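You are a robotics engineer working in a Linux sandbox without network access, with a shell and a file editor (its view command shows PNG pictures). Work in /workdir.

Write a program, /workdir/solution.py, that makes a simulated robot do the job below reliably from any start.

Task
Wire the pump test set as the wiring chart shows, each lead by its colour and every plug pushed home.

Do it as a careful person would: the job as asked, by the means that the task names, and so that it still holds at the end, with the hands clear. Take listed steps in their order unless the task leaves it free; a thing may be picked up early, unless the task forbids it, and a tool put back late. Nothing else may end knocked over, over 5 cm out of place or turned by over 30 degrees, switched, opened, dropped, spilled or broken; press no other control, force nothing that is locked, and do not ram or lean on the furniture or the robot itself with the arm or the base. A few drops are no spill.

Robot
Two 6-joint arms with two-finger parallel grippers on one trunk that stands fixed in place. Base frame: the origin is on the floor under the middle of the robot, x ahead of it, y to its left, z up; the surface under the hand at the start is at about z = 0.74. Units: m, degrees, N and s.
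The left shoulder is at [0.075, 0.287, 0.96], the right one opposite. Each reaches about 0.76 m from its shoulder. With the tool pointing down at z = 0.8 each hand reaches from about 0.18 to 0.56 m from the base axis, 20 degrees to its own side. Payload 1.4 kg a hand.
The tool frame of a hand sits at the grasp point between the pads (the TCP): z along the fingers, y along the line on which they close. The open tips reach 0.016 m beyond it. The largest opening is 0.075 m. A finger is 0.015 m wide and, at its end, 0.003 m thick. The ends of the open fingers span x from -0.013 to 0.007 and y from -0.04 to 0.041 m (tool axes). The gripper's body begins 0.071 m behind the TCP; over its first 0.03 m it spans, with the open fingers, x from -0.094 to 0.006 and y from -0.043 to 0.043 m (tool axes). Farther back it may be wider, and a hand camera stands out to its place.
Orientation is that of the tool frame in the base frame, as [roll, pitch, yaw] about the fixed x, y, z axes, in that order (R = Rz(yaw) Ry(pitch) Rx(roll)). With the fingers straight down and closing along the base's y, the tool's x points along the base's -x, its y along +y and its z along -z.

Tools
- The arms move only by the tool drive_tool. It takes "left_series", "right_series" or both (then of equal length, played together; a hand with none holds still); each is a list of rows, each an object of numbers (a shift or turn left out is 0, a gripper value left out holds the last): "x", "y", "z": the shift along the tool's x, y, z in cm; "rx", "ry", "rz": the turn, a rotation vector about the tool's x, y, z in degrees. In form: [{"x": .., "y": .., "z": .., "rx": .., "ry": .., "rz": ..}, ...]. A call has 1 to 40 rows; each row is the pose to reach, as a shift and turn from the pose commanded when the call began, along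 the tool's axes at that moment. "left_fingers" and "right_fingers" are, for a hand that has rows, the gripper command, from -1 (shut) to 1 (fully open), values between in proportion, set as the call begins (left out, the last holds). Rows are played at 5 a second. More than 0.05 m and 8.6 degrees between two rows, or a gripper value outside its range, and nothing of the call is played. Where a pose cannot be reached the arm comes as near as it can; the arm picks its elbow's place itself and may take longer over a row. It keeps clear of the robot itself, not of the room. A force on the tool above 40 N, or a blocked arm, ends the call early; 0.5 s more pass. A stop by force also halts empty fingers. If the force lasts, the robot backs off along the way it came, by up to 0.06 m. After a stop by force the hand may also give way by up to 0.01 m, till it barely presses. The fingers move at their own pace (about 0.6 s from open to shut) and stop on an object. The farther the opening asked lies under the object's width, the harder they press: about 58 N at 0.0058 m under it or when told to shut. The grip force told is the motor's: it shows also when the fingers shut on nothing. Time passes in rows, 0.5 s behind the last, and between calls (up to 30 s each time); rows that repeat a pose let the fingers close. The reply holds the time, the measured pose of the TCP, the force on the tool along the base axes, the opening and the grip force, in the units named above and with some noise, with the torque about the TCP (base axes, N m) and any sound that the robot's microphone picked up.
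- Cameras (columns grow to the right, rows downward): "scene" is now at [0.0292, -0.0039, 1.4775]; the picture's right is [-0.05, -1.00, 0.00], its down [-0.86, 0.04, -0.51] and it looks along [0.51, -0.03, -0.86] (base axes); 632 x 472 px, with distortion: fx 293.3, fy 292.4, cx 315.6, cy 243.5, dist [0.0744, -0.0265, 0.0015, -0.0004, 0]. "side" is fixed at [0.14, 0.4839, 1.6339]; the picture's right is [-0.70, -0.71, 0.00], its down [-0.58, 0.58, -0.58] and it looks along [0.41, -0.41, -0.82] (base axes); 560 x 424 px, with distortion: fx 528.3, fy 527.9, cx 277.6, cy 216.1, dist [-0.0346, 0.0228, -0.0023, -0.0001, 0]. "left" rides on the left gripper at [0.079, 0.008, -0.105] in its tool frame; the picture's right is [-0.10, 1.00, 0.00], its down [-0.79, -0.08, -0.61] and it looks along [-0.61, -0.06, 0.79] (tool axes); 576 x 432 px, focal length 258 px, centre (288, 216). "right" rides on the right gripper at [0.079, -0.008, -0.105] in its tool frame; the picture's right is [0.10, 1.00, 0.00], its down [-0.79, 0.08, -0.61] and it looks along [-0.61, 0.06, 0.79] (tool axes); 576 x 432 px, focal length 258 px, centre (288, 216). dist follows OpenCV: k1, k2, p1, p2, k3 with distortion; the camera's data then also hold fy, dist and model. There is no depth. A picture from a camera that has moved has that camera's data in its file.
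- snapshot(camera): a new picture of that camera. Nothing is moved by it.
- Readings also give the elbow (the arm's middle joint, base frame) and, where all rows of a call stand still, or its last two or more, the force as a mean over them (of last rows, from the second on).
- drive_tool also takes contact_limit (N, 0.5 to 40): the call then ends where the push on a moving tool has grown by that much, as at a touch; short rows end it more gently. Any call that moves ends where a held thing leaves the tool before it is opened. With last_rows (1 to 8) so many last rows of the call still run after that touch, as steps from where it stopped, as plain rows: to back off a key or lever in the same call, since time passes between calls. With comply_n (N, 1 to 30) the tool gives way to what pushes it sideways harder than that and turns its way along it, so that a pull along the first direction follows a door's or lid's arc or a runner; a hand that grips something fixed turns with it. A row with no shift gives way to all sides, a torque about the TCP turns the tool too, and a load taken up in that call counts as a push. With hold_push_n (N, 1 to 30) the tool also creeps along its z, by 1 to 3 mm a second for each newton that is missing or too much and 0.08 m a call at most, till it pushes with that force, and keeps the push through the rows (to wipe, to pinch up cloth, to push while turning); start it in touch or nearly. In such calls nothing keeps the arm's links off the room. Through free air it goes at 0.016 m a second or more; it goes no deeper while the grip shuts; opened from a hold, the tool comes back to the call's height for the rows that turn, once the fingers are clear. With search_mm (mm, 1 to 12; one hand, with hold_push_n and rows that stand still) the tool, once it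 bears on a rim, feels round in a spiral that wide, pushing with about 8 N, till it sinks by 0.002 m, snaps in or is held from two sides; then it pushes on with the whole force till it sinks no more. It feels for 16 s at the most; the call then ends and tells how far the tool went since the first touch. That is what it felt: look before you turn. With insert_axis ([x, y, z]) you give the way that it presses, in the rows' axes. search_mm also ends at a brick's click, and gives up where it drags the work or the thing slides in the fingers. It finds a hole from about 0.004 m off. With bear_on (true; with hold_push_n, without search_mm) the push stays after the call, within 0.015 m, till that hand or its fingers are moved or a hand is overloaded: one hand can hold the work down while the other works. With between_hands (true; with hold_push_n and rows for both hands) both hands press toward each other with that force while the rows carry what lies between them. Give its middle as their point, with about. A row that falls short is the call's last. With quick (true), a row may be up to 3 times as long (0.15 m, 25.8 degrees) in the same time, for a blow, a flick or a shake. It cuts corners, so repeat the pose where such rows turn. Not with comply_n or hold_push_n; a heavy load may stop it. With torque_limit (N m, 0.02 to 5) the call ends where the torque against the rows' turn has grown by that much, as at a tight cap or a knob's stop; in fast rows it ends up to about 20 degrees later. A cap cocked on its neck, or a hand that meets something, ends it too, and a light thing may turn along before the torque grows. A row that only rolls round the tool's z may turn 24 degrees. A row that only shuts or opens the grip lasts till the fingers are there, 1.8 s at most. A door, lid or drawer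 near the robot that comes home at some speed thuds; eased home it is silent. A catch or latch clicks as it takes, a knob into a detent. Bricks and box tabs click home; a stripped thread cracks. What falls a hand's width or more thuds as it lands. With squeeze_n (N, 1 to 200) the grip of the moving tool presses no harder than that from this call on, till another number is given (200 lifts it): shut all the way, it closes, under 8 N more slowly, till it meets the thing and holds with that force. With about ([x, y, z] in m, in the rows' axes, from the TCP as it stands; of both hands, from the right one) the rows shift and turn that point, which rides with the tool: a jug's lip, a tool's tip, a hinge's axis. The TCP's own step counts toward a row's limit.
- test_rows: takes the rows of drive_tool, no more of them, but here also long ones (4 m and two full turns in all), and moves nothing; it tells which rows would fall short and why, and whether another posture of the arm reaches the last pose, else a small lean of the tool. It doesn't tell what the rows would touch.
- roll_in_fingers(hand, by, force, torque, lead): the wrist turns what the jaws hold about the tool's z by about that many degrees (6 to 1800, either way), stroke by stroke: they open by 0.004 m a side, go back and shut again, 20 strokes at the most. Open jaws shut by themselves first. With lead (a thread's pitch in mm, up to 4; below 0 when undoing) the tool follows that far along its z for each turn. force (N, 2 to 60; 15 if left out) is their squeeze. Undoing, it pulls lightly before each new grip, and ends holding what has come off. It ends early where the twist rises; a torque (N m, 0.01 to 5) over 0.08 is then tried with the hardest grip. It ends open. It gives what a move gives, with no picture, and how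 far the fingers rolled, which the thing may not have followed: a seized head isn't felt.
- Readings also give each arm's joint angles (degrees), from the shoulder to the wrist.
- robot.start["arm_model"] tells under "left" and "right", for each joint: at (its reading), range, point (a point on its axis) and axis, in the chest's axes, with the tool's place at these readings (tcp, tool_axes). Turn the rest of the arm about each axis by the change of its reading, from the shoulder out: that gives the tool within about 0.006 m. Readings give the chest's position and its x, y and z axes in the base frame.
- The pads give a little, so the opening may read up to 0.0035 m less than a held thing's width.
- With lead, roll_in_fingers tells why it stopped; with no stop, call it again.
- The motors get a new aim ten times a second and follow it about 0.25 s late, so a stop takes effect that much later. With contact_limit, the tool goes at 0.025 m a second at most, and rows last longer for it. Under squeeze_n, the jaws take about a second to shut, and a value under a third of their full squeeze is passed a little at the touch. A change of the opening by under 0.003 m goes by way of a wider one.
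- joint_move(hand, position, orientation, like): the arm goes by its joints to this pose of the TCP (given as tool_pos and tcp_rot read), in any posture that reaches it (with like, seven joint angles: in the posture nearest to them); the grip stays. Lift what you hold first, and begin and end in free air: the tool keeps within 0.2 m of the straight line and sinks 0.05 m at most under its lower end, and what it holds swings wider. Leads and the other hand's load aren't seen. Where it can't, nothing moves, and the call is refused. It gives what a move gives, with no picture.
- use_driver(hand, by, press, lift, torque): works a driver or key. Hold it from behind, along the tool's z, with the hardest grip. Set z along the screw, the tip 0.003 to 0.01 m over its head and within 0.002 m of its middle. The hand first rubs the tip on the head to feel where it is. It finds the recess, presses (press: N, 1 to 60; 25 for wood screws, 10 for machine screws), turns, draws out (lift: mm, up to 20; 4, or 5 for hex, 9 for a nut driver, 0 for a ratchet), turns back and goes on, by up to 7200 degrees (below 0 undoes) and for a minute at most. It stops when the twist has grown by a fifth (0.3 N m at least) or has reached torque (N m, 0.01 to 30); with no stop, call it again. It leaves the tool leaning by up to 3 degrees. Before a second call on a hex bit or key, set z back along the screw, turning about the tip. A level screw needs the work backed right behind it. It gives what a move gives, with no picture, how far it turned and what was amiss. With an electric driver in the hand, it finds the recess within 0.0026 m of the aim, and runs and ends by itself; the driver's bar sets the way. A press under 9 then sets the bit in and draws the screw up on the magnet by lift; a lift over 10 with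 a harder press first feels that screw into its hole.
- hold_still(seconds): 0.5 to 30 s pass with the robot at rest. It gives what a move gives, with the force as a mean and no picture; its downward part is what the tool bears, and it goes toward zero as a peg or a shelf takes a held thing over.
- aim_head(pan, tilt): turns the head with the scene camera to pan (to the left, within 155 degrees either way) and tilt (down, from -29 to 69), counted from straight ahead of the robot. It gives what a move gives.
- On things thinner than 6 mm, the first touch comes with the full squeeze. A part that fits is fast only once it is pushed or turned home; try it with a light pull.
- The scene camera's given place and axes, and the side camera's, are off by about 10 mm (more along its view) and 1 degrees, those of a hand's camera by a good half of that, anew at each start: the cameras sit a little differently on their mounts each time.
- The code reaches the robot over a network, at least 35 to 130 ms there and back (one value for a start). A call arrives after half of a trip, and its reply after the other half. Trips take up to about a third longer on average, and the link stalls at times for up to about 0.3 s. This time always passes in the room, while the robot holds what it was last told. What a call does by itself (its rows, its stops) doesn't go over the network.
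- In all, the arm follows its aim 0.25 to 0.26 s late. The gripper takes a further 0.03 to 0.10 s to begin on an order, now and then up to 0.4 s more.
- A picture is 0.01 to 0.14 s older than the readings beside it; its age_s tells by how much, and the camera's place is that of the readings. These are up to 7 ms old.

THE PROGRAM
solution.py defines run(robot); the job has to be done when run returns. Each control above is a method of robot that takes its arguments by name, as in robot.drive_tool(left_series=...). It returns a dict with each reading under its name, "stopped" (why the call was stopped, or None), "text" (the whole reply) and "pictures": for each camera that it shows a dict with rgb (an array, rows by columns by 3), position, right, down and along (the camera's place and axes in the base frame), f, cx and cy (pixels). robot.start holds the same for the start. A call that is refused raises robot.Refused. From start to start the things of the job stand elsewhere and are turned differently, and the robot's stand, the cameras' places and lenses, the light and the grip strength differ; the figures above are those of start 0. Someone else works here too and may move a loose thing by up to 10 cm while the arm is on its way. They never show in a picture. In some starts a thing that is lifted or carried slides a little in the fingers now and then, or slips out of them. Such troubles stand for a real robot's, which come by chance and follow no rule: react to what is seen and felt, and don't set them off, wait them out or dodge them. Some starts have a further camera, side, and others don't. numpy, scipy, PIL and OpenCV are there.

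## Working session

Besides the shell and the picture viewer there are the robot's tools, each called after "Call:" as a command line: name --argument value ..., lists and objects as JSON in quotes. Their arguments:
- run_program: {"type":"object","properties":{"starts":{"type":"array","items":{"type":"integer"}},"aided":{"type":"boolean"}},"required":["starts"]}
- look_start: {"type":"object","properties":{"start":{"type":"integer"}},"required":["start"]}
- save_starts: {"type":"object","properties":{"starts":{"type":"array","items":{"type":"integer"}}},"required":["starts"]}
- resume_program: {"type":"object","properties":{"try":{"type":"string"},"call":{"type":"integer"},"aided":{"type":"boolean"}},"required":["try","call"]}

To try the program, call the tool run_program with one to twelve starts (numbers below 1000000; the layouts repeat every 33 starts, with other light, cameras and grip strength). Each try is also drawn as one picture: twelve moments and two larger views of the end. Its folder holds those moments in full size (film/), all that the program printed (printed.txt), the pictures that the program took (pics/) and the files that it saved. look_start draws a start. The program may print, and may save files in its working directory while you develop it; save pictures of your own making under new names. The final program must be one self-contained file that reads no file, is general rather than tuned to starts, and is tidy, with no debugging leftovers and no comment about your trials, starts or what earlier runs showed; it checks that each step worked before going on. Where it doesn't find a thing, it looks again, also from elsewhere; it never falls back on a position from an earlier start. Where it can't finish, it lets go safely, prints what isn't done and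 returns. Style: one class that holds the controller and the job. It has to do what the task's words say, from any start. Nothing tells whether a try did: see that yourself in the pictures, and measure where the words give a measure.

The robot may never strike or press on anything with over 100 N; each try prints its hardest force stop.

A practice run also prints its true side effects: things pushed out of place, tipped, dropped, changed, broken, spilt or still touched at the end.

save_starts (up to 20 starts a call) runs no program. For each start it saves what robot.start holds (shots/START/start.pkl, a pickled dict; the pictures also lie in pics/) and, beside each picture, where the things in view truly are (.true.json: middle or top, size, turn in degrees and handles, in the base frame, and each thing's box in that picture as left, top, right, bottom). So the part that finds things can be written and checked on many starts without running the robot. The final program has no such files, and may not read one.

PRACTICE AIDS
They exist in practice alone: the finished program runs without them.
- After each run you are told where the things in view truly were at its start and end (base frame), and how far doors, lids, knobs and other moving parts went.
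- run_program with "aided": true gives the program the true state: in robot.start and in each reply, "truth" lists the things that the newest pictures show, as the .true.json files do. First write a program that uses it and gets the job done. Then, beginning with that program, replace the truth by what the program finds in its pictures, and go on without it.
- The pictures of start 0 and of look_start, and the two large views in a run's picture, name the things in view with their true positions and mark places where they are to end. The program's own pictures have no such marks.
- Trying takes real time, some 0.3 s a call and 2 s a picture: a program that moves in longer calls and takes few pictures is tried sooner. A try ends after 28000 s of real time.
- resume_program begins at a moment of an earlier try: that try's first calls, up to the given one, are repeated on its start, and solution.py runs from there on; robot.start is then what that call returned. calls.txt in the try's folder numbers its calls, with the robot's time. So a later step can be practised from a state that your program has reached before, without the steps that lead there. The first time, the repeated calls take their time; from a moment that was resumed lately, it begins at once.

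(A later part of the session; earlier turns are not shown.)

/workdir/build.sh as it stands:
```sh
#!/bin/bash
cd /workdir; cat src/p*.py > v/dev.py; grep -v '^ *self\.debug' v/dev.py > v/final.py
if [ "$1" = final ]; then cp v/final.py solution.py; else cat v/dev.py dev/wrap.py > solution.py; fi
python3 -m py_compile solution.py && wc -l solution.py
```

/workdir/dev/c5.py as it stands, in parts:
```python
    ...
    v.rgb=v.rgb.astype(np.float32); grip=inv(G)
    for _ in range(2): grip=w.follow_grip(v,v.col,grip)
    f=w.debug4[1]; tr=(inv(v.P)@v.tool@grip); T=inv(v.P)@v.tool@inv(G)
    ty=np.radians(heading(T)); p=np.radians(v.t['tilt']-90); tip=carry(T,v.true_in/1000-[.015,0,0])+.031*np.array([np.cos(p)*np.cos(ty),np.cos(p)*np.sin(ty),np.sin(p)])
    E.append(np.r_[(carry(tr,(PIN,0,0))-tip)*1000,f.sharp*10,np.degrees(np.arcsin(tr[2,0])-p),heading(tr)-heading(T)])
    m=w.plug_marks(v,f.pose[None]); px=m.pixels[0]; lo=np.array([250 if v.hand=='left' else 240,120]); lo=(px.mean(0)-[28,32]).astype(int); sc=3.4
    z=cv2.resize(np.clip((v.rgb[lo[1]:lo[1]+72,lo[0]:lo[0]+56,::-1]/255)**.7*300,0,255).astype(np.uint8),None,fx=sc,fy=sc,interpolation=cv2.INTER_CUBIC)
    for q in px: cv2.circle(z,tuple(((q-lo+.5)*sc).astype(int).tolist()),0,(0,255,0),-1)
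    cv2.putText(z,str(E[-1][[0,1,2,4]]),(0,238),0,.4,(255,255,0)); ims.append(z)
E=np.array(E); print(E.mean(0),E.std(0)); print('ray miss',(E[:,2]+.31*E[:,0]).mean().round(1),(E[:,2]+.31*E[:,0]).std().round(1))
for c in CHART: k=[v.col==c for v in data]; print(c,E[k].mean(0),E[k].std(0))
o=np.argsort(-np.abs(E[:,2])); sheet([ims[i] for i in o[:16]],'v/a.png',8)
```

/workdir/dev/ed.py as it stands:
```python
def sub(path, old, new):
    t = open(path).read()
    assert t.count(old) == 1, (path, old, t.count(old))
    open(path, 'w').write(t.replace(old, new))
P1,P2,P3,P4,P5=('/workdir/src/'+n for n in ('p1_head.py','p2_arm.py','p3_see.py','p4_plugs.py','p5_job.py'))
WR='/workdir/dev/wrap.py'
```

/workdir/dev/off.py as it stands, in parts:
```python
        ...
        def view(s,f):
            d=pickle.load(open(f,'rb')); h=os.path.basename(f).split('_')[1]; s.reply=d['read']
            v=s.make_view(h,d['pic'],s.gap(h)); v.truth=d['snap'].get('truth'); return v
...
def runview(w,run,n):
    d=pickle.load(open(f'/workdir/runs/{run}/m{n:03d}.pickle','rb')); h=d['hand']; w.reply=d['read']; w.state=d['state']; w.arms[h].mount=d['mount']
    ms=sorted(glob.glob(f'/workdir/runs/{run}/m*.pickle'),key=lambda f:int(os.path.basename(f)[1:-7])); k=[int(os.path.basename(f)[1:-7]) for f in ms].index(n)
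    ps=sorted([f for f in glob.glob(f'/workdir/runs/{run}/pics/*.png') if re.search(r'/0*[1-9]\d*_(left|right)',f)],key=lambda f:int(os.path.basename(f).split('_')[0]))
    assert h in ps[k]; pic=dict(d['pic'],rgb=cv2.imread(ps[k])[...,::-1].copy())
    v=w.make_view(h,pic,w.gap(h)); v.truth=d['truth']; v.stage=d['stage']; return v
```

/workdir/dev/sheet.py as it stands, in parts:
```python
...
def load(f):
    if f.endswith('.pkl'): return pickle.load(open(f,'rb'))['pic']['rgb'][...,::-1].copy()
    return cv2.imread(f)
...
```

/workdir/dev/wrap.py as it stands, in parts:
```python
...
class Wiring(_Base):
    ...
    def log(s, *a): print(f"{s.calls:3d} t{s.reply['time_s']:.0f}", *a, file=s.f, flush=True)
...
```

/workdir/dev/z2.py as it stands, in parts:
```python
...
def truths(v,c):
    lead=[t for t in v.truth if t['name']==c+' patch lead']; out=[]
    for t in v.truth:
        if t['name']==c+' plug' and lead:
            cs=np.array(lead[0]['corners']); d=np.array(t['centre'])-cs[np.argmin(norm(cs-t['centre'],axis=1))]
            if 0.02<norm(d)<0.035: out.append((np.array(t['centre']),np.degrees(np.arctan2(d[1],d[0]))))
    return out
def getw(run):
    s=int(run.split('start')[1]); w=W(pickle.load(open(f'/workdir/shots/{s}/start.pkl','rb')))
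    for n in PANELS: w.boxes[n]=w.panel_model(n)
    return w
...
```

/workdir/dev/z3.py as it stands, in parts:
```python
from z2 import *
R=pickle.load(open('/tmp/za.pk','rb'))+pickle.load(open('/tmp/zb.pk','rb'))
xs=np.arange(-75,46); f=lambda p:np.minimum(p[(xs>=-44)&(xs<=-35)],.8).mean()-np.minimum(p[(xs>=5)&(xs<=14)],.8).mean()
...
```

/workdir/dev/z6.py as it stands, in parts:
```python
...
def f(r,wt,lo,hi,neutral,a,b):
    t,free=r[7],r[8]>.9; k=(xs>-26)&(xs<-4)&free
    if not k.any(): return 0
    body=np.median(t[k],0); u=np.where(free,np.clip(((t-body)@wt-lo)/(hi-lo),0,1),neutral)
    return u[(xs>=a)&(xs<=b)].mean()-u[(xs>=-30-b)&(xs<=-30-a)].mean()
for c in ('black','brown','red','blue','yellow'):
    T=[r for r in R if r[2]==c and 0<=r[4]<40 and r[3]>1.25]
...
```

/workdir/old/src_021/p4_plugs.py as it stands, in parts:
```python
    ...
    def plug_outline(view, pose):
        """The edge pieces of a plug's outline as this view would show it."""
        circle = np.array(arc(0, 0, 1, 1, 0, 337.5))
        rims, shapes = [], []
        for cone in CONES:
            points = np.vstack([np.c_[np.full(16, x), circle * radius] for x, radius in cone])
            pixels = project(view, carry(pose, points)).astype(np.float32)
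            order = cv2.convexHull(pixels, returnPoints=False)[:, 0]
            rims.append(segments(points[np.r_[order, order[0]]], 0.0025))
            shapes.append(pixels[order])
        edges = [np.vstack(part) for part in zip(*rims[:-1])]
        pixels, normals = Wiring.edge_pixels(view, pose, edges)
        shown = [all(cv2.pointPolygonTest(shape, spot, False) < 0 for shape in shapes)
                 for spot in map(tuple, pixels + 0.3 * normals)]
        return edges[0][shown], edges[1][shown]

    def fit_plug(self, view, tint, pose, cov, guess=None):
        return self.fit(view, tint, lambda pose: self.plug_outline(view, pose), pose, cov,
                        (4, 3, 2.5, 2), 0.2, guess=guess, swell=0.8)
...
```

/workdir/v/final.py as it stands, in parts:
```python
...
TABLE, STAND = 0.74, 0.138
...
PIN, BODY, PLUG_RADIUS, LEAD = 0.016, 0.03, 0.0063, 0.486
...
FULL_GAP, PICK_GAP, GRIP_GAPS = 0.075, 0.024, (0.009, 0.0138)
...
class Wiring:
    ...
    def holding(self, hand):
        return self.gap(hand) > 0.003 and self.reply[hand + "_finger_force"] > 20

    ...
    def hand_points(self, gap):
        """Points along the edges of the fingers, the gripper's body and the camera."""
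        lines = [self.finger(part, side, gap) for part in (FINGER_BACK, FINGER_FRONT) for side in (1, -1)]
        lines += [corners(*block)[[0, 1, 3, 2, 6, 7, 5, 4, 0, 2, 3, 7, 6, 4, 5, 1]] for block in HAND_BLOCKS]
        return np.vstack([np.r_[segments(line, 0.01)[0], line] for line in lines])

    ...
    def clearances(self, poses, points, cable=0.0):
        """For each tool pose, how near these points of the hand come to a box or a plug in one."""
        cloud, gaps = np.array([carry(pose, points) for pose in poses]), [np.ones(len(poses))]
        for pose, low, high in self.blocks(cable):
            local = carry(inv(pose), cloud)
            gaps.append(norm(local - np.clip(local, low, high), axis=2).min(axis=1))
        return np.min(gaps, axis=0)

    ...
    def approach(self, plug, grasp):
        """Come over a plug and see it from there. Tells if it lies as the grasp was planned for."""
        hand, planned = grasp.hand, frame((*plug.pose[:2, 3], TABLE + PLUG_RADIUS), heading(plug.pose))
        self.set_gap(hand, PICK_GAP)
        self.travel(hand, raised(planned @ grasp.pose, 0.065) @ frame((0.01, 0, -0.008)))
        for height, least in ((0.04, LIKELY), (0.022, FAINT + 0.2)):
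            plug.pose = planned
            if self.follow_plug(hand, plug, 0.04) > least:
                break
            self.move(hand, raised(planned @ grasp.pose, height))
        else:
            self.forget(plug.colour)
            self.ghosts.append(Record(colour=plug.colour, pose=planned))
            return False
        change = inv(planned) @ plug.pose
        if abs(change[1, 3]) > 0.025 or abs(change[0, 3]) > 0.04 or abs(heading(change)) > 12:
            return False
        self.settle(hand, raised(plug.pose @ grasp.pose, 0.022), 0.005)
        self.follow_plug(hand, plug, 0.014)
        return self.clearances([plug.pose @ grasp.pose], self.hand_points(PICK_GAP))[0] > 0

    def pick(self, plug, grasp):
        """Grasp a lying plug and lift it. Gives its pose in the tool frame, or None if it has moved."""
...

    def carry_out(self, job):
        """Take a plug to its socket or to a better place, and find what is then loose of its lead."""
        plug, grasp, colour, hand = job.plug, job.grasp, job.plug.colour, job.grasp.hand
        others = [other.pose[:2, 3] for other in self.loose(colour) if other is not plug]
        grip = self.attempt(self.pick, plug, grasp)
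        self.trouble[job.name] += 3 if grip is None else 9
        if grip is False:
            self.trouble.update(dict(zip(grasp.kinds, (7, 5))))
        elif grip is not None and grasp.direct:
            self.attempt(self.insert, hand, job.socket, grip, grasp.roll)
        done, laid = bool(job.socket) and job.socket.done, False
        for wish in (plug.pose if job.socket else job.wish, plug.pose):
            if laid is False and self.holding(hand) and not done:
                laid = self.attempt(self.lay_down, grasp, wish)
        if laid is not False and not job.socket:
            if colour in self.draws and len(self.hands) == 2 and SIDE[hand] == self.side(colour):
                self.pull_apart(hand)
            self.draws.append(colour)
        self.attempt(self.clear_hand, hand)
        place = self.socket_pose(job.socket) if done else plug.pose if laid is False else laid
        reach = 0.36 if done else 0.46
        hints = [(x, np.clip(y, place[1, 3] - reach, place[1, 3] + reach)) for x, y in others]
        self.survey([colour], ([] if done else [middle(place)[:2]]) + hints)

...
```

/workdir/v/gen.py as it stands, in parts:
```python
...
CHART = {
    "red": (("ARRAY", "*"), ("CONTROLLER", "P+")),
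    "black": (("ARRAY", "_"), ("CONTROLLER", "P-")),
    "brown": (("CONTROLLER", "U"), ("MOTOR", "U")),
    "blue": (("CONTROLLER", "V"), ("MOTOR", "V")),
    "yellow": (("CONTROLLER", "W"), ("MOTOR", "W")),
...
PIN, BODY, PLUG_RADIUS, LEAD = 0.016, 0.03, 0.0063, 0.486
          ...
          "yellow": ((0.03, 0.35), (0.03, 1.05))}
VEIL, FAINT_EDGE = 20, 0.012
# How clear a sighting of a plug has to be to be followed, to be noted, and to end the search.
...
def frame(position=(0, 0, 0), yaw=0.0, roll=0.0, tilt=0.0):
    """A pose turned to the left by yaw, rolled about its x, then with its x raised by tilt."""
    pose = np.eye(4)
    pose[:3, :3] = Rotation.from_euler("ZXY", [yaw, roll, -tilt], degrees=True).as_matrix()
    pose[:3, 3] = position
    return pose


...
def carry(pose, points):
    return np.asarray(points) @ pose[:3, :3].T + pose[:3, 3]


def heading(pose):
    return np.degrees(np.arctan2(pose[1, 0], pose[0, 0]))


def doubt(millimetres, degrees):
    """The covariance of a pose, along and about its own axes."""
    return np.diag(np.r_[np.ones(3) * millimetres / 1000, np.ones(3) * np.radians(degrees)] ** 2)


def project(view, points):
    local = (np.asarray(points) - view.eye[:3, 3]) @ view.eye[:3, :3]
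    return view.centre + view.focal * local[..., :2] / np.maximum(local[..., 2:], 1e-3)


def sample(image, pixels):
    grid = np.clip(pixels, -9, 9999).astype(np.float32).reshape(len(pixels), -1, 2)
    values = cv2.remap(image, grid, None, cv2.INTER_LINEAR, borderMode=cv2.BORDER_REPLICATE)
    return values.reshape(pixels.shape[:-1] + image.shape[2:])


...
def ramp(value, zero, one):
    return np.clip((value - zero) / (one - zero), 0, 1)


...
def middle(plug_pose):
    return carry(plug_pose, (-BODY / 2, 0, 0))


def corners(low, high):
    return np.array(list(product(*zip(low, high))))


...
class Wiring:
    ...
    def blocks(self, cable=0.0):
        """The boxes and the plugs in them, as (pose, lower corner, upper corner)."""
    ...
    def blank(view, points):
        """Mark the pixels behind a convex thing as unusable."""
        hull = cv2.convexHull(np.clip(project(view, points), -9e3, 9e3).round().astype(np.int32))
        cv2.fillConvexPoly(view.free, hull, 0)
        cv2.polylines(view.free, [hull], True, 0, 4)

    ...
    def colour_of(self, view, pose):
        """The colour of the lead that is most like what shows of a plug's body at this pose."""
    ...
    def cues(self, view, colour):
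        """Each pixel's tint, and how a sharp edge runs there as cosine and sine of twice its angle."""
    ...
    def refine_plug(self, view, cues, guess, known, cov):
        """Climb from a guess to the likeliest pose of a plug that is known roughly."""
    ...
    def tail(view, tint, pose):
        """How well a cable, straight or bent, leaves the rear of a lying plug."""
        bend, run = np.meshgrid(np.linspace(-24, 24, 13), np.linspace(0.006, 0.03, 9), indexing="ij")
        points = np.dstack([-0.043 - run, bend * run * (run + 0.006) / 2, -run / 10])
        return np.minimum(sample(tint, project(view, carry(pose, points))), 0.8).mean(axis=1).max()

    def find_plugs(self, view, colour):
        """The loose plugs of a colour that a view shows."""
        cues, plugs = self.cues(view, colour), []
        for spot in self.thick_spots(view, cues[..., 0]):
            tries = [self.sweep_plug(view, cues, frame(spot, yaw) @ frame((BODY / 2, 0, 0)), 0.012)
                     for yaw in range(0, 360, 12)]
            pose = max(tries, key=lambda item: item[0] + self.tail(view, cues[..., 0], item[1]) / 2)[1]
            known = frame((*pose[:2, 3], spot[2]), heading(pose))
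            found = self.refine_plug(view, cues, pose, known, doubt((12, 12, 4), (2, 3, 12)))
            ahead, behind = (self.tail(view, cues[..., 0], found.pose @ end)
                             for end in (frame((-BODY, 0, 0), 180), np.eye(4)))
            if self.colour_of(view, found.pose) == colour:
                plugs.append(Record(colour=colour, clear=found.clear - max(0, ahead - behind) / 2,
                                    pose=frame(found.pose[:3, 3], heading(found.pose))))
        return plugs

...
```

```bash
cd /workdir/dev; export OMP_NUM_THREADS=1 OPENBLAS_NUM_THREADS=1; python3 - <<'E'
import sys; sys.argv=['x']
exec(open('z6.py').read().split("for c in ('black'")[0])
for args in (((-1,-1,2),0,.8,.4,3,12),((-2,0,2),0,.8,.4,3,12),((-3,1,2),0,.8,.4,3,12)):
    T=[r for r in R if r[2]=='yellow' and 0<=r[4]<40 and r[3]>1.25]; d=np.array([f(r,np.array(args[0]),*args[1:]) for r in T]); print(np.sort(d)[:6],np.percentile(d,[2,5,25,50]))
from ed import *
sub(P1,'''VEIL, FAINT_EDGE''','''# Weights of log(R), log(G) and log(B) by which the brass pin stands out from a plug's body.
BRASS = {**dict.fromkeys(CHART, (-2, 5, -2)), "yellow": (-1, -1, 2)}
VEIL, FAINT_EDGE''')
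sub(P4,'''        return np.minimum(sample(tint, project(view, carry(pose, points))), 0.8).mean(axis=1).max()
''','''        pixels = project(view, carry(pose, points))
        cable = np.where(sample(view.free, pixels) > 0.9, np.minimum(sample(tint, pixels), 0.8), 0.3)
        return cable.mean(axis=1).max()

    def right_way_round(self, view, colour, tint, pose):
        """How clearly a lying plug has its pin in front and its cable behind; below 0 if reversed."""
        run = np.linspace(0.003, 0.012, 10)
        pixels = project(view, carry(pose, np.array([run, -BODY - run, -2 * run])[..., None] * (1, 0, 0)))
        sheen = np.log(sample(view.rgb, pixels) + 5) @ BRASS[colour]
        brass = np.where(sample(view.free, pixels) > 0.9, ramp(sheen - np.median(sheen[2]), 0, 0.8), 0.4)
        return np.mean(brass[0] - brass[1]) + self.tail(view, tint, pose) - self.tail(view, tint, turned(pose))
''')
sub(P4,'''            known = frame((*pose[:2, 3], spot[2]), heading(pose))
            found = self.refine_plug(view, cues, pose, known, doubt((12, 12, 4), (2, 3, 12)))
            ahead, behind = (self.tail(view, cues[..., 0], found.pose @ end)
                             for end in (frame((-BODY, 0, 0), 180), np.eye(4)))
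            if self.colour_of(view, found.pose) == colour:
                plugs.append(Record(colour=colour, clear=found.clear - max(0, ahead - behind) / 2,
''','''            for _ in range(2):
                known = frame((*pose[:2, 3], spot[2]), heading(pose))
                found = self.refine_plug(view, cues, pose, known, doubt((12, 12, 4), (2, 3, 12)))
                sure, pose = self.right_way_round(view, colour, cues[..., 0], found.pose), turned(found.pose)
                if sure > 0:
                    break
            self.debug9 = sure
            if self.colour_of(view, found.pose) == colour:
                plugs.append(Record(colour=colour, clear=found.clear - max(0, 0.6 - sure) / 2, sure=sure,
''')
sub(P1,'''def corners(low''','''def turned(plug_pose):
    """The same body with its ends exchanged."""
    return plug_pose @ frame((-BODY, 0, 0), 180)


def corners(low''')
E
cat > z7.py <<'E'
from z2 import *
R=sum([pickle.load(open(f,'rb')) for f in ('/tmp/za.pk','/tmp/zb.pk','/tmp/zc.pk')],[])
rng=np.random.default_rng(0)
keys=sorted({r[:3] for r in R if (r[4]>=40 and r[3]>.95) or (r[4]<0 and r[3]>1.1) or (r[3]>.95 and rng.random()<.06)})[int(sys.argv[1])::2]; out=[]; run=None
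for k in keys:
    if k[0]!=run: run=k[0]; w=getw(run)
    v=runview(w,*k[:2]); c=k[2]; tr=truths(v,c)
    for pose, low, high in w.blocks(): w.blank(v, carry(pose, corners(np.subtract(low, 0.003), np.add(high, 0.003))))
    def cl(pose):
        m=[t for t in tr if norm((middle(pose)-t[0])[:2])<.03]
        return abs((heading(pose)-m[0][1]+180)%360-180) if m else -1
    out.append((k,[(r[3],r[4],middle(r[5])) for r in R if r[:3]==k],[(p.clear,cl(p.pose),middle(p.pose),p.sure) for p in w.find_plugs(v,c)]))
pickle.dump(out,open(f'/tmp/zf{sys.argv[1]}.pk','wb'))
E
cat > z8.py <<'E'
import pickle,numpy as np
np.set_printoptions(precision=2,suppress=True,linewidth=220)
O=pickle.load(open('/tmp/zf0.pk','rb'))+pickle.load(open('/tmp/zf1.pk','rb')); print(len(O))
for name,t in (('true',lambda e:0<=e<40),('wrong',lambda e:e>=40),('false',lambda e:e<0)):
    for i in (1,2):
        c=np.array([max([p[0] for p in o[i] if t(p[1])]+[0]) for o in O]); print(name,'old' if i==1 else 'new',(c>.95).sum(),(c>1.1).sum(),(c>1.3).sum(),np.sort(c)[::-1][:10] if name!='true' else '')
    print('  sure',np.percentile([p[3] for o in O for p in o[2] if t(p[1]) and p[0]+max(0,.6-p[3])/2>(1.3 if name=='true' else 1.05)],[0,2,5,25,50,75,95]))
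print([(o[0],round(float(p[0]),2),round(float(p[3]),2),p[2][:2].round(2)) for o in O for p in o[2] if p[1]>=40 and p[0]>1.12])
E
time (python3 z7.py 0 & python3 z7.py 1; wait); python3 z8.py
```

```text
[-0.03  0.27  0.28  0.28  0.28  0.29] [0.29 0.4  0.71 0.93]
[-0.05  0.2   0.25  0.25  0.25  0.27] [0.27 0.39 0.71 0.93]
[-0.07  0.12  0.22  0.22  0.23  0.23] [0.24 0.37 0.7  0.92]
319
true old 241 234 206 
true new 266 254 222 
  sure [0.45 0.78 0.91 1.22 1.46 1.65 1.76]
wrong old 63 27 3 [1.34 1.32 1.32 1.3  1.28 1.26 1.24 1.23 1.22 1.22]
wrong new 6 0 0 [1.07 1.04 0.99 0.99 0.98 0.96 0.94 0.93 0.9  0.89]
  sure [0.01 0.01 0.01 0.03 0.12 0.3  0.45]
false old 96 71 4 [1.65 1.59 1.49 1.3  1.29 1.27 1.25 1.24 1.24 1.24]
false new 66 25 4 [1.65 1.59 1.49 1.3  1.29 1.27 1.24 1.23 1.18 1.18]
  sure [0.02 0.04 0.06 0.16 0.27 0.64 1.66]
[]
real	1m12.040s
user	2m18.126s
sys	0m2.099s
```

```bash
cd /workdir/dev; python3 - <<'E'
from ed import *
sub(P4,'max(0, 0.6 - sure) / 2, sure=sure,','max(0, 0.8 - sure) / 2,')
sub(P4,'            self.debug9 = sure\n','')
E
awk '($1>=990 && $1<=999)||($1>=1032 && $1<=1042)||($1>=1215&&$1<=1262)||($1>=1287&&$1<=1308)' ../runs/041_start356/log.txt | cut -c1-170; ls ../runs/041_start356/m{99,100,128,129,130,133,143,144,145}?.pickle | xargs -n1 basename | tr '\n' ' '
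```

```text
990 t1198 JOB ('black', 0) [489.9 194.3 740.8 y-88.6 p-0.0] CONT P- left direct turn=15 tilt=37 lean=8 roll=0 cost=19
994 t1205      see 994 [496.1 178.1 735.9 y-79.4 p-8.4] in tool [  3.4 -16.2 103.8] 0.57 0.70 black
997 t1209      !! stopped in row 2 (left hand): the force on the tool passed its limit a None [2.0, 0.5, 0.7]
997 t1209   >> Setback: the left hand met something (stopped in row 2 (left hand): the force on the tool passed its limit at 43 N (the readings are from after the stop); 
999 t1211   done 6
1032 t1256 JOB ('black', 0) [490.5 196.5 742.9 y-86.7 p-0.0] CONT P- left direct turn=0 tilt=37 lean=8 roll=0 cost=21
1036 t1263      see 1036 [492.8 179.0 738.5 y-79.2 p-5.3] in tool [  3.7 -13.2 102.5] 0.64 0.68 black
1041 t1270      !! stopped in row 2 (left hand): the force on the tool passed its limit a None [4.2, 2.1, 0.2]
1041 t1270   >> Setback: the left hand met something (stopped in row 2 (left hand): the force on the tool passed its limit at 42 N (the readings are from after the stop);
1042 t1270   done 6
1215 t1480 JOB ('black', 0) [332.0 372.0 741.6 y-71.9 p-0.0] CONT P- left direct turn=0 tilt=37 lean=0 roll=0 cost=20
1219 t1487      see 1219 [331.8 353.0 737.2 y-72.0 p-3.7] in tool [  2.6  -8.1 103.3] 0.60 0.95 black
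1221 t1489      see 1221 [333.5 346.9 738.9 y-71.4 p-2.1] in tool [-9.8 -3.5 45.6] 0.55 0.86 black
1225 t1492      see 1225 [335.0 344.9 739.2 y-71.2 p-3.5] in tool [-16.7  -1.7  34.1] 0.57 0.83 black
1225 t1492      landed [-0.7 -0.1  5.9] shift [-0.2 -0.8] tips 0.7417 [-1.4, 0.7, 6.4]
1230 t1496      see 1230 [333.1 348.8 740.8 y-71.9 p-3.2] in tool [-14.2  -4.3  30.5] 0.59 0.72 black
1230 t1496      landed [3.7 2.1 4.8] shift [ 0.2 -1.8] tips 0.742 [-0.9, 0.4, 5.2]
1231 t1497      gap 0.0119 59.7
1242 t1507      see 1242 [453.4 -42.8 869.6 y-0.6 p-4.8] in tool [-10.2  -0.9  25.3] 0.57 0.00 black
1247 t1511      see 1247 [479.2 -46.2 785.2 y-1.3 p-6.9] in tool [-8.4 -2.1 30.8] 0.59 0.00 black
1247 t1511      pan 1247 [505.3 -92.3 789.3 y0.2 p0.1] in tool [-30.7 -48.2  45.3] 0.97
1247 t1511      depth grip -5.0 [-26.   -5.7] [-1.9, 1.7, -0.6] [(0.456, -0.042, 0.79, 91)]
1249 t1513      depth before -6.5 [-0.3 -3. ] [1.8, -1.2, -1.3] [(0.462, -0.037, 0.786, 98)]
1250 t1517      depth felt 10.1 [-2.5  7.2] [3.2, -3.8, -0.4] [(0.477, -0.041, 0.795, 99)]
1251 t1520      depth 24 10.5 [5.8] [3.3, -4.1, 0.0] [(0.479, -0.041, 0.794, 100)]
1252 t1524      depth 27 10.3 [0.6] [2.8, -5.1, 0.0] [(0.477, -0.04, 0.789, 101)]
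1253 t1528      depth 30 14.3 [1.5] [2.0, -3.5, -0.7] [(0.481, -0.04, 0.789, 106)]
1254 t1531      !! stopped in row 12 (left hand): the arm was blocked; the commanded pose None [-5.1, 5.2, 2.1]
1254 t1531      depth 30 15.8 [5.8] [-5.1, 5.2, 2.1] [(0.482, -0.035, 0.795, 106)]
1255 t1534      depth -8 16.4 [8.9] [3.4, -4.3, -0.9] [(0.482, -0.039, 0.795, 109)]
1260 t1544      see 1260 [505.0 -2.0 786.4 y-0.1 p0.3] in tool [-53.9  92.2 126.5] 0.51 1.00 red
1260 t1544   inspect red True [-0.4  0.4  0.5]
1260 t1544      see 1260 [483.8 -30.9 795.0 y-5.4 p2.7] in tool [-34.6  63.4 114.1] 0.14 0.06 black
1260 t1544   inspect black True [-21.5  11.4   9.1]
1260 t1544      see 1260 [503.7 -102.7 785.6 y-0.3 p-0.2] in tool [-52.4  -8.5 126.6] 0.39 1.00 brown
1260 t1544   inspect brown True [-1.2 -0.4  0.2]
1260 t1544      see 1260 [505.1 -142.2 784.7 y-0.1 p-1.5] in tool [-53.5 -48.  127.5] 0.51 0.99 blue
1260 t1544   inspect blue True [ 0.3  0.2 -0.5]
1260 t1544      see 1260 [503.2 -181.9 785.1 y0.1 p-0.6] in tool [-51.7 -87.7 126.6] 0.55 1.00 yellow
1260 t1544   inspect yellow True [-1.4  0.4  0.1]
1262 t1546      see 1262 [520.8 -25.2 796.2 y8.2 p4.6] in tool [-57.3  18.7 114.7] 0.10 0.08 black
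1262 t1546   inspect black True [15.2 17.4  9.9]
1287 t1581 JOB ('black', 1) [491.4 219.1 743.5 y18.8 p0.0] ARRA _ left lay turn=0 tilt=10 lean=-22 roll=0 cost=50
1290 t1585      see 1290 [498.8 218.8 736.7 y19.3 p1.0] in tool [-24.2  21.6  91.8] 0.61 0.88 black
1292 t1589      !! stopped in row 4 (left hand): the force on the tool passed its limit a None [-0.2, 0.2, 0.3]
1292 t1589   >> Setback: the left hand met something (stopped in row 4 (left hand): the force on the tool passed its limit at 42 N (the readings are from after the stop);
1293 t1590   done 8
1294 t1590 JOB ('black', 1) [498.9 218.8 736.5 y19.3 p0.0] ARRA _ left lay turn=-15 tilt=37 lean=-22 roll=0 cost=60
1296 t1592      see 1296 [507.2 215.6 737.4 y16.9 p0.5] in tool [11.  27.9 93.1] 0.62 0.88 black
1298 t1594      see 1298 [509.2 217.3 740.2 y19.8 p0.7] in tool [-5.8 15.4 41.9] 0.58 0.72 black
1304 t1600      settle 6 7.3 [-0.9  1.  -0.1]
1305 t1601      !! stopped in row 4 (left hand): the force on the tool passed its limit a None [-1.3, 1.2, 2.6]
1306 t1601      see 1306 [511.5 214.7 741.2 y21.4 p0.1] in tool [-4.6 15.1 39.8] 0.57 0.79 black
1306 t1601      landed [ 3.8 -2.6 20.4] shift [-3.3  2.8] tips 0.7547 [-1.3, 1.2, 2.6]
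1307 t1602   >> Setback: the fingers did not come down beside the black plug.
1308 t1603   done 8
m1002.pickle m1004.pickle m1006.pickle m1008.pickle m1281.pickle m1284.pickle m1286.pickle m1290.pickle m1296.pickle m1298.pickle m1306.pickle m1331.pickle m1335.pickle m1339.pickle m1431.pickle m1438.pickle m1447.pickle m1456.pickle m994.pickle 
```

```bash
cd /workdir/dev; python3 - <<'E'
from ed import *
sub(P5,'''        hand, planned = grasp.hand, frame((*plug.pose[:2, 3], TABLE + PLUG_RADIUS), heading(plug.pose))
''','''        def has_room():
            return self.clearances([plug.pose @ grasp.pose], self.hand_points(PICK_GAP))[0] > 0

        hand, planned = grasp.hand, frame((*plug.pose[:2, 3], TABLE + PLUG_RADIUS), heading(plug.pose))
''')
sub(P5,'''abs(heading(change)) > 12:
''','''abs(heading(change)) > 12 or not has_room():
''')
sub(P5,'''        return self.clearances([plug.pose @ grasp.pose], self.hand_points(PICK_GAP))[0] > 0

    def pick''','''        return has_room()

    def pick''')
sub(P5,'''        for wish in (plug.pose if job.socket else job.wish, plug.pose):
''','''        for wish in (self.wished_place(job), plug.pose):
''')
sub(P5,'''    def carry_out(self, job):
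''','''    def wished_place(self, job):
        """Where to lay a job's plug down; one that keeps springing back is turned anew each time."""
        if not job.socket:
            return job.wish
        share = 1 if job.grasp.direct else (1, 0.5, -1, 0)[self.trouble[job.name, "laid"] % 4]
        self.trouble[job.name, "laid"] += self.holding(job.grasp.hand) and not job.grasp.direct
        return frame(job.plug.pose[:3, 3], share * heading(job.plug.pose))

    def carry_out(self, job):
''')
E
cd ..; ./build.sh; awk 'length>110' v/final.py; grep "Setback" runs/041_*/log.txt | grep -v start356 | sed 's/log.txt.*Setback: //' | sed 's/row [0-9]*/row N/; s/ red\| black\| brown\| blue\| yellow/ C/' | cut -c1-120 | sort | uniq -c; grep "passed its\|thud\|pop\|RESEAT" runs/041_*/log.txt | grep -v start356| cut -c10-200; grep -c JOB runs/041_*/log.txt
```

```text
1647 solution.py
        return np.mean(brass[0] - brass[1]) + self.tail(view, tint, pose) - self.tail(view, tint, turned(pose))
        if abs(change[1, 3]) > 0.025 or abs(change[0, 3]) > 0.04 or abs(heading(change)) > 12 or not has_room():
      1 runs/041_start348/the C plug did not go into its socket.
      2 runs/041_start348/the C plug is not as planned
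      1 runs/041_start353/the C plug did not go into its socket.
      1 runs/041_start354/the C plug is not as planned
      1 runs/041_start358/the C plug is not as planned
start353/log.txt:590 t713      !! stopped in row 9 (left hand): the force on the tool passed its limit a None [-3.3, 1.7, -1.7]
start353/log.txt:603 t735 RESEAT red CONTROLLER 0.004322749946011635
start358/log.txt:217 t258      !! stopped in row 1 (right hand): the force on the tool passed its limit  None [2.4, -0.6, -1.4]
runs/041_start348/log.txt:22
runs/041_start350/log.txt:17
runs/041_start351/log.txt:17
runs/041_start353/log.txt:16
runs/041_start354/log.txt:18
runs/041_start356/log.txt:31
runs/041_start357/log.txt:15
runs/041_start358/log.txt:16
runs/041_start359/log.txt:15
runs/041_start360/log.txt:15
runs/041_start361/log.txt:19
runs/041_start372/log.txt:18
```

```bash
cd /workdir/dev; python3 - <<'E'
from ed import *
sub(P4,'''        return np.mean(brass[0] - brass[1]) + self.tail(view, tint, pose) - self.tail(view, tint, turned(pose))
''','''        cable = self.tail(view, tint, pose) - self.tail(view, tint, turned(pose))
        return np.mean(brass[0] - brass[1]) + cable
''')
sub(P5,'''        if abs(change[1, 3]) > 0.025 or abs(change[0, 3]) > 0.04 or abs(heading(change)) > 12 or not has_room():
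''','''        if np.any(np.abs([*change[:2, 3], heading(change)]) > (0.04, 0.025, 12)) or not has_room():
''')
E
cd ..; ./build.sh; awk 'length>110' v/final.py; cp -r src old/src_042;  grep "JOB\|>>\|survey\|HOLD" runs/041_start348/log.txt | cut -c1-170 | tail -n +12
```

```text
1648 solution.py
205 t285 survey 17 red[305 34 y-83]1.60 red[306 517 y91]1.52 blue[268 -247 y-95]1.61 blue[281 226 y99]1.61 brown[428 33 y81]1.49 brown[359 -447 y-94]1.38 yellow[445 26 y7
206 t285 JOB ('blue', 'draw') [268.1 -247.1 745.9 y-94.5 p-0.0] right lay turn=0 tilt=10 lean=0 roll=0 cost=6
228 t310 HOLD right
238 t326 survey 10 black[373 25 y-87]1.53 black[347 509 y92]1.43 red[301 326 y87]1.69 red[304 -151 y-76]1.56
239 t326 JOB ('red', 'draw') [300.7 326.4 746.7 y87.1 p0.0] left lay turn=0 tilt=37 lean=0 roll=0 cost=0
267 t361 survey 5 red[312 513 y90]1.61 red[289 31 y-95]1.60
275 t377 survey 6 blue[281 -448 y-90]1.61 blue[276 36 y86]1.60
289 t406 survey 14 red[290 29 y-95]1.58 red[311 513 y91]1.53 black[372 24 y-88]1.47 black[348 510 y92]1.40 brown[427 33 y81]1.49 brown[357 -447 y-96]1.38 blue[281 -448 y-
290 t406 JOB ('blue', 0) [275.8 30.8 744.7 y87.7 p0.0] CONT V right direct turn=0 tilt=37 lean=0 roll=0 cost=0
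333 t460 survey 3 blue[279 -385 y-82]1.62
334 t460 JOB ('blue', 'last') [278.9 -385.5 744.4 y-82.1 p-0.0] MOTO V right direct turn=0 tilt=37 lean=0 roll=0 cost=0
370 t502 JOB ('black', 0) [371.7 24.5 742.3 y-88.0 p-0.0] CONT P- left direct turn=0 tilt=37 lean=0 roll=0 cost=0
412 t555 survey 3 black[340 419 y72]1.52
413 t555 JOB ('black', 'last') [340.2 419.0 740.1 y72.4 p0.0] ARRA _ left direct turn=0 tilt=37 lean=0 roll=0 cost=0
491 t665   >> Setback: the black plug did not go into its socket.
506 t683 survey 3 black[376 402 y70]1.40
507 t683 JOB ('black', 'last') [375.8 402.1 739.4 y70.2 p0.0] ARRA _ left direct turn=0 tilt=37 lean=0 roll=0 cost=0
539 t725 JOB ('brown', 0) [427.2 32.6 741.6 y80.7 p0.0] CONT U left lay turn=180 tilt=10 lean=15 roll=0 cost=40
594 t786 survey 6 brown[328 39 y97]1.58 brown[357 -437 y-102]1.49
595 t786 JOB ('yellow', 0) [444.4 25.3 745.3 y70.4 p0.0] CONT W right lay turn=15 tilt=10 lean=-15 roll=0 cost=51
600 t793   >> Setback: the yellow plug is not as planned
602 t794 JOB ('yellow', 0) [445.3 24.9 749.5 y64.1 p0.0] CONT W left lay turn=-15 tilt=37 lean=-22 roll=0 cost=51
628 t834 survey 6 yellow[391 29 y60]1.61 yellow[392 -440 y-89]1.60
629 t834 JOB ('red', 0) [289.5 29.4 743.1 y-95.1 p-0.0] CONT P+ left direct turn=0 tilt=37 lean=0 roll=0 cost=0
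663 t880 survey 3 red[304 453 y79]1.54
664 t880 JOB ('red', 'last') [304.3 452.8 744.6 y78.6 p0.0] ARRA * left direct turn=0 tilt=37 lean=0 roll=0 cost=0
699 t921 JOB ('yellow', 0) [391.5 29.2 745.6 y60.1 p0.0] CONT W right direct turn=0 tilt=37 lean=0 roll=0 cost=0
741 t973 survey 3 yellow[396 -421 y-75]1.58
742 t973 JOB ('yellow', 'last') [396.1 -421.2 746.9 y-75.4 p-0.0] MOTO W right direct turn=0 tilt=37 lean=0 roll=0 cost=0
775 t1013 JOB ('brown', 0) [328.4 38.9 744.8 y96.8 p0.0] CONT U right direct turn=0 tilt=37 lean=0 roll=0 cost=0
777 t1017   >> Setback: the brown plug is not as planned
778 t1017 JOB ('brown', 0) [329.0 46.5 747.0 y77.2 p0.0] CONT U right direct turn=0 tilt=37 lean=0 roll=0 cost=0
810 t1056 survey 3 brown[329 -356 y-75]1.50
811 t1056 JOB ('brown', 'last') [329.1 -355.7 743.9 y-75.3 p-0.0] MOTO U right direct turn=0 tilt=37 lean=0 roll=0 cost=0
858 t1120   >> All five leads are plugged in as the chart shows.
```

```bash
cd /workdir; ls; cat build.sh; wc -l solution.py src/*; ls runs | tail -5
```

```text
__pycache__
build.sh
dev
old
pics
runs
shots
solution.py
src
start0
v
#!/bin/bash
cd /workdir; cat src/p*.py > v/dev.py; grep -v '^ *self\.debug' v/dev.py > v/final.py
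if [ "$1" = final ]; then cp v/final.py solution.py; else cat v/dev.py dev/wrap.py > solution.py; fi
python3 -m py_compile solution.py && wc -l solution.py
  1648 solution.py
   233 src/p1_head.py
   229 src/p2_arm.py
   251 src/p3_see.py
   243 src/p4_plugs.py
   607 src/p5_job.py
  3211 total
041_start358
041_start359
041_start360
041_start361
041_start372
```

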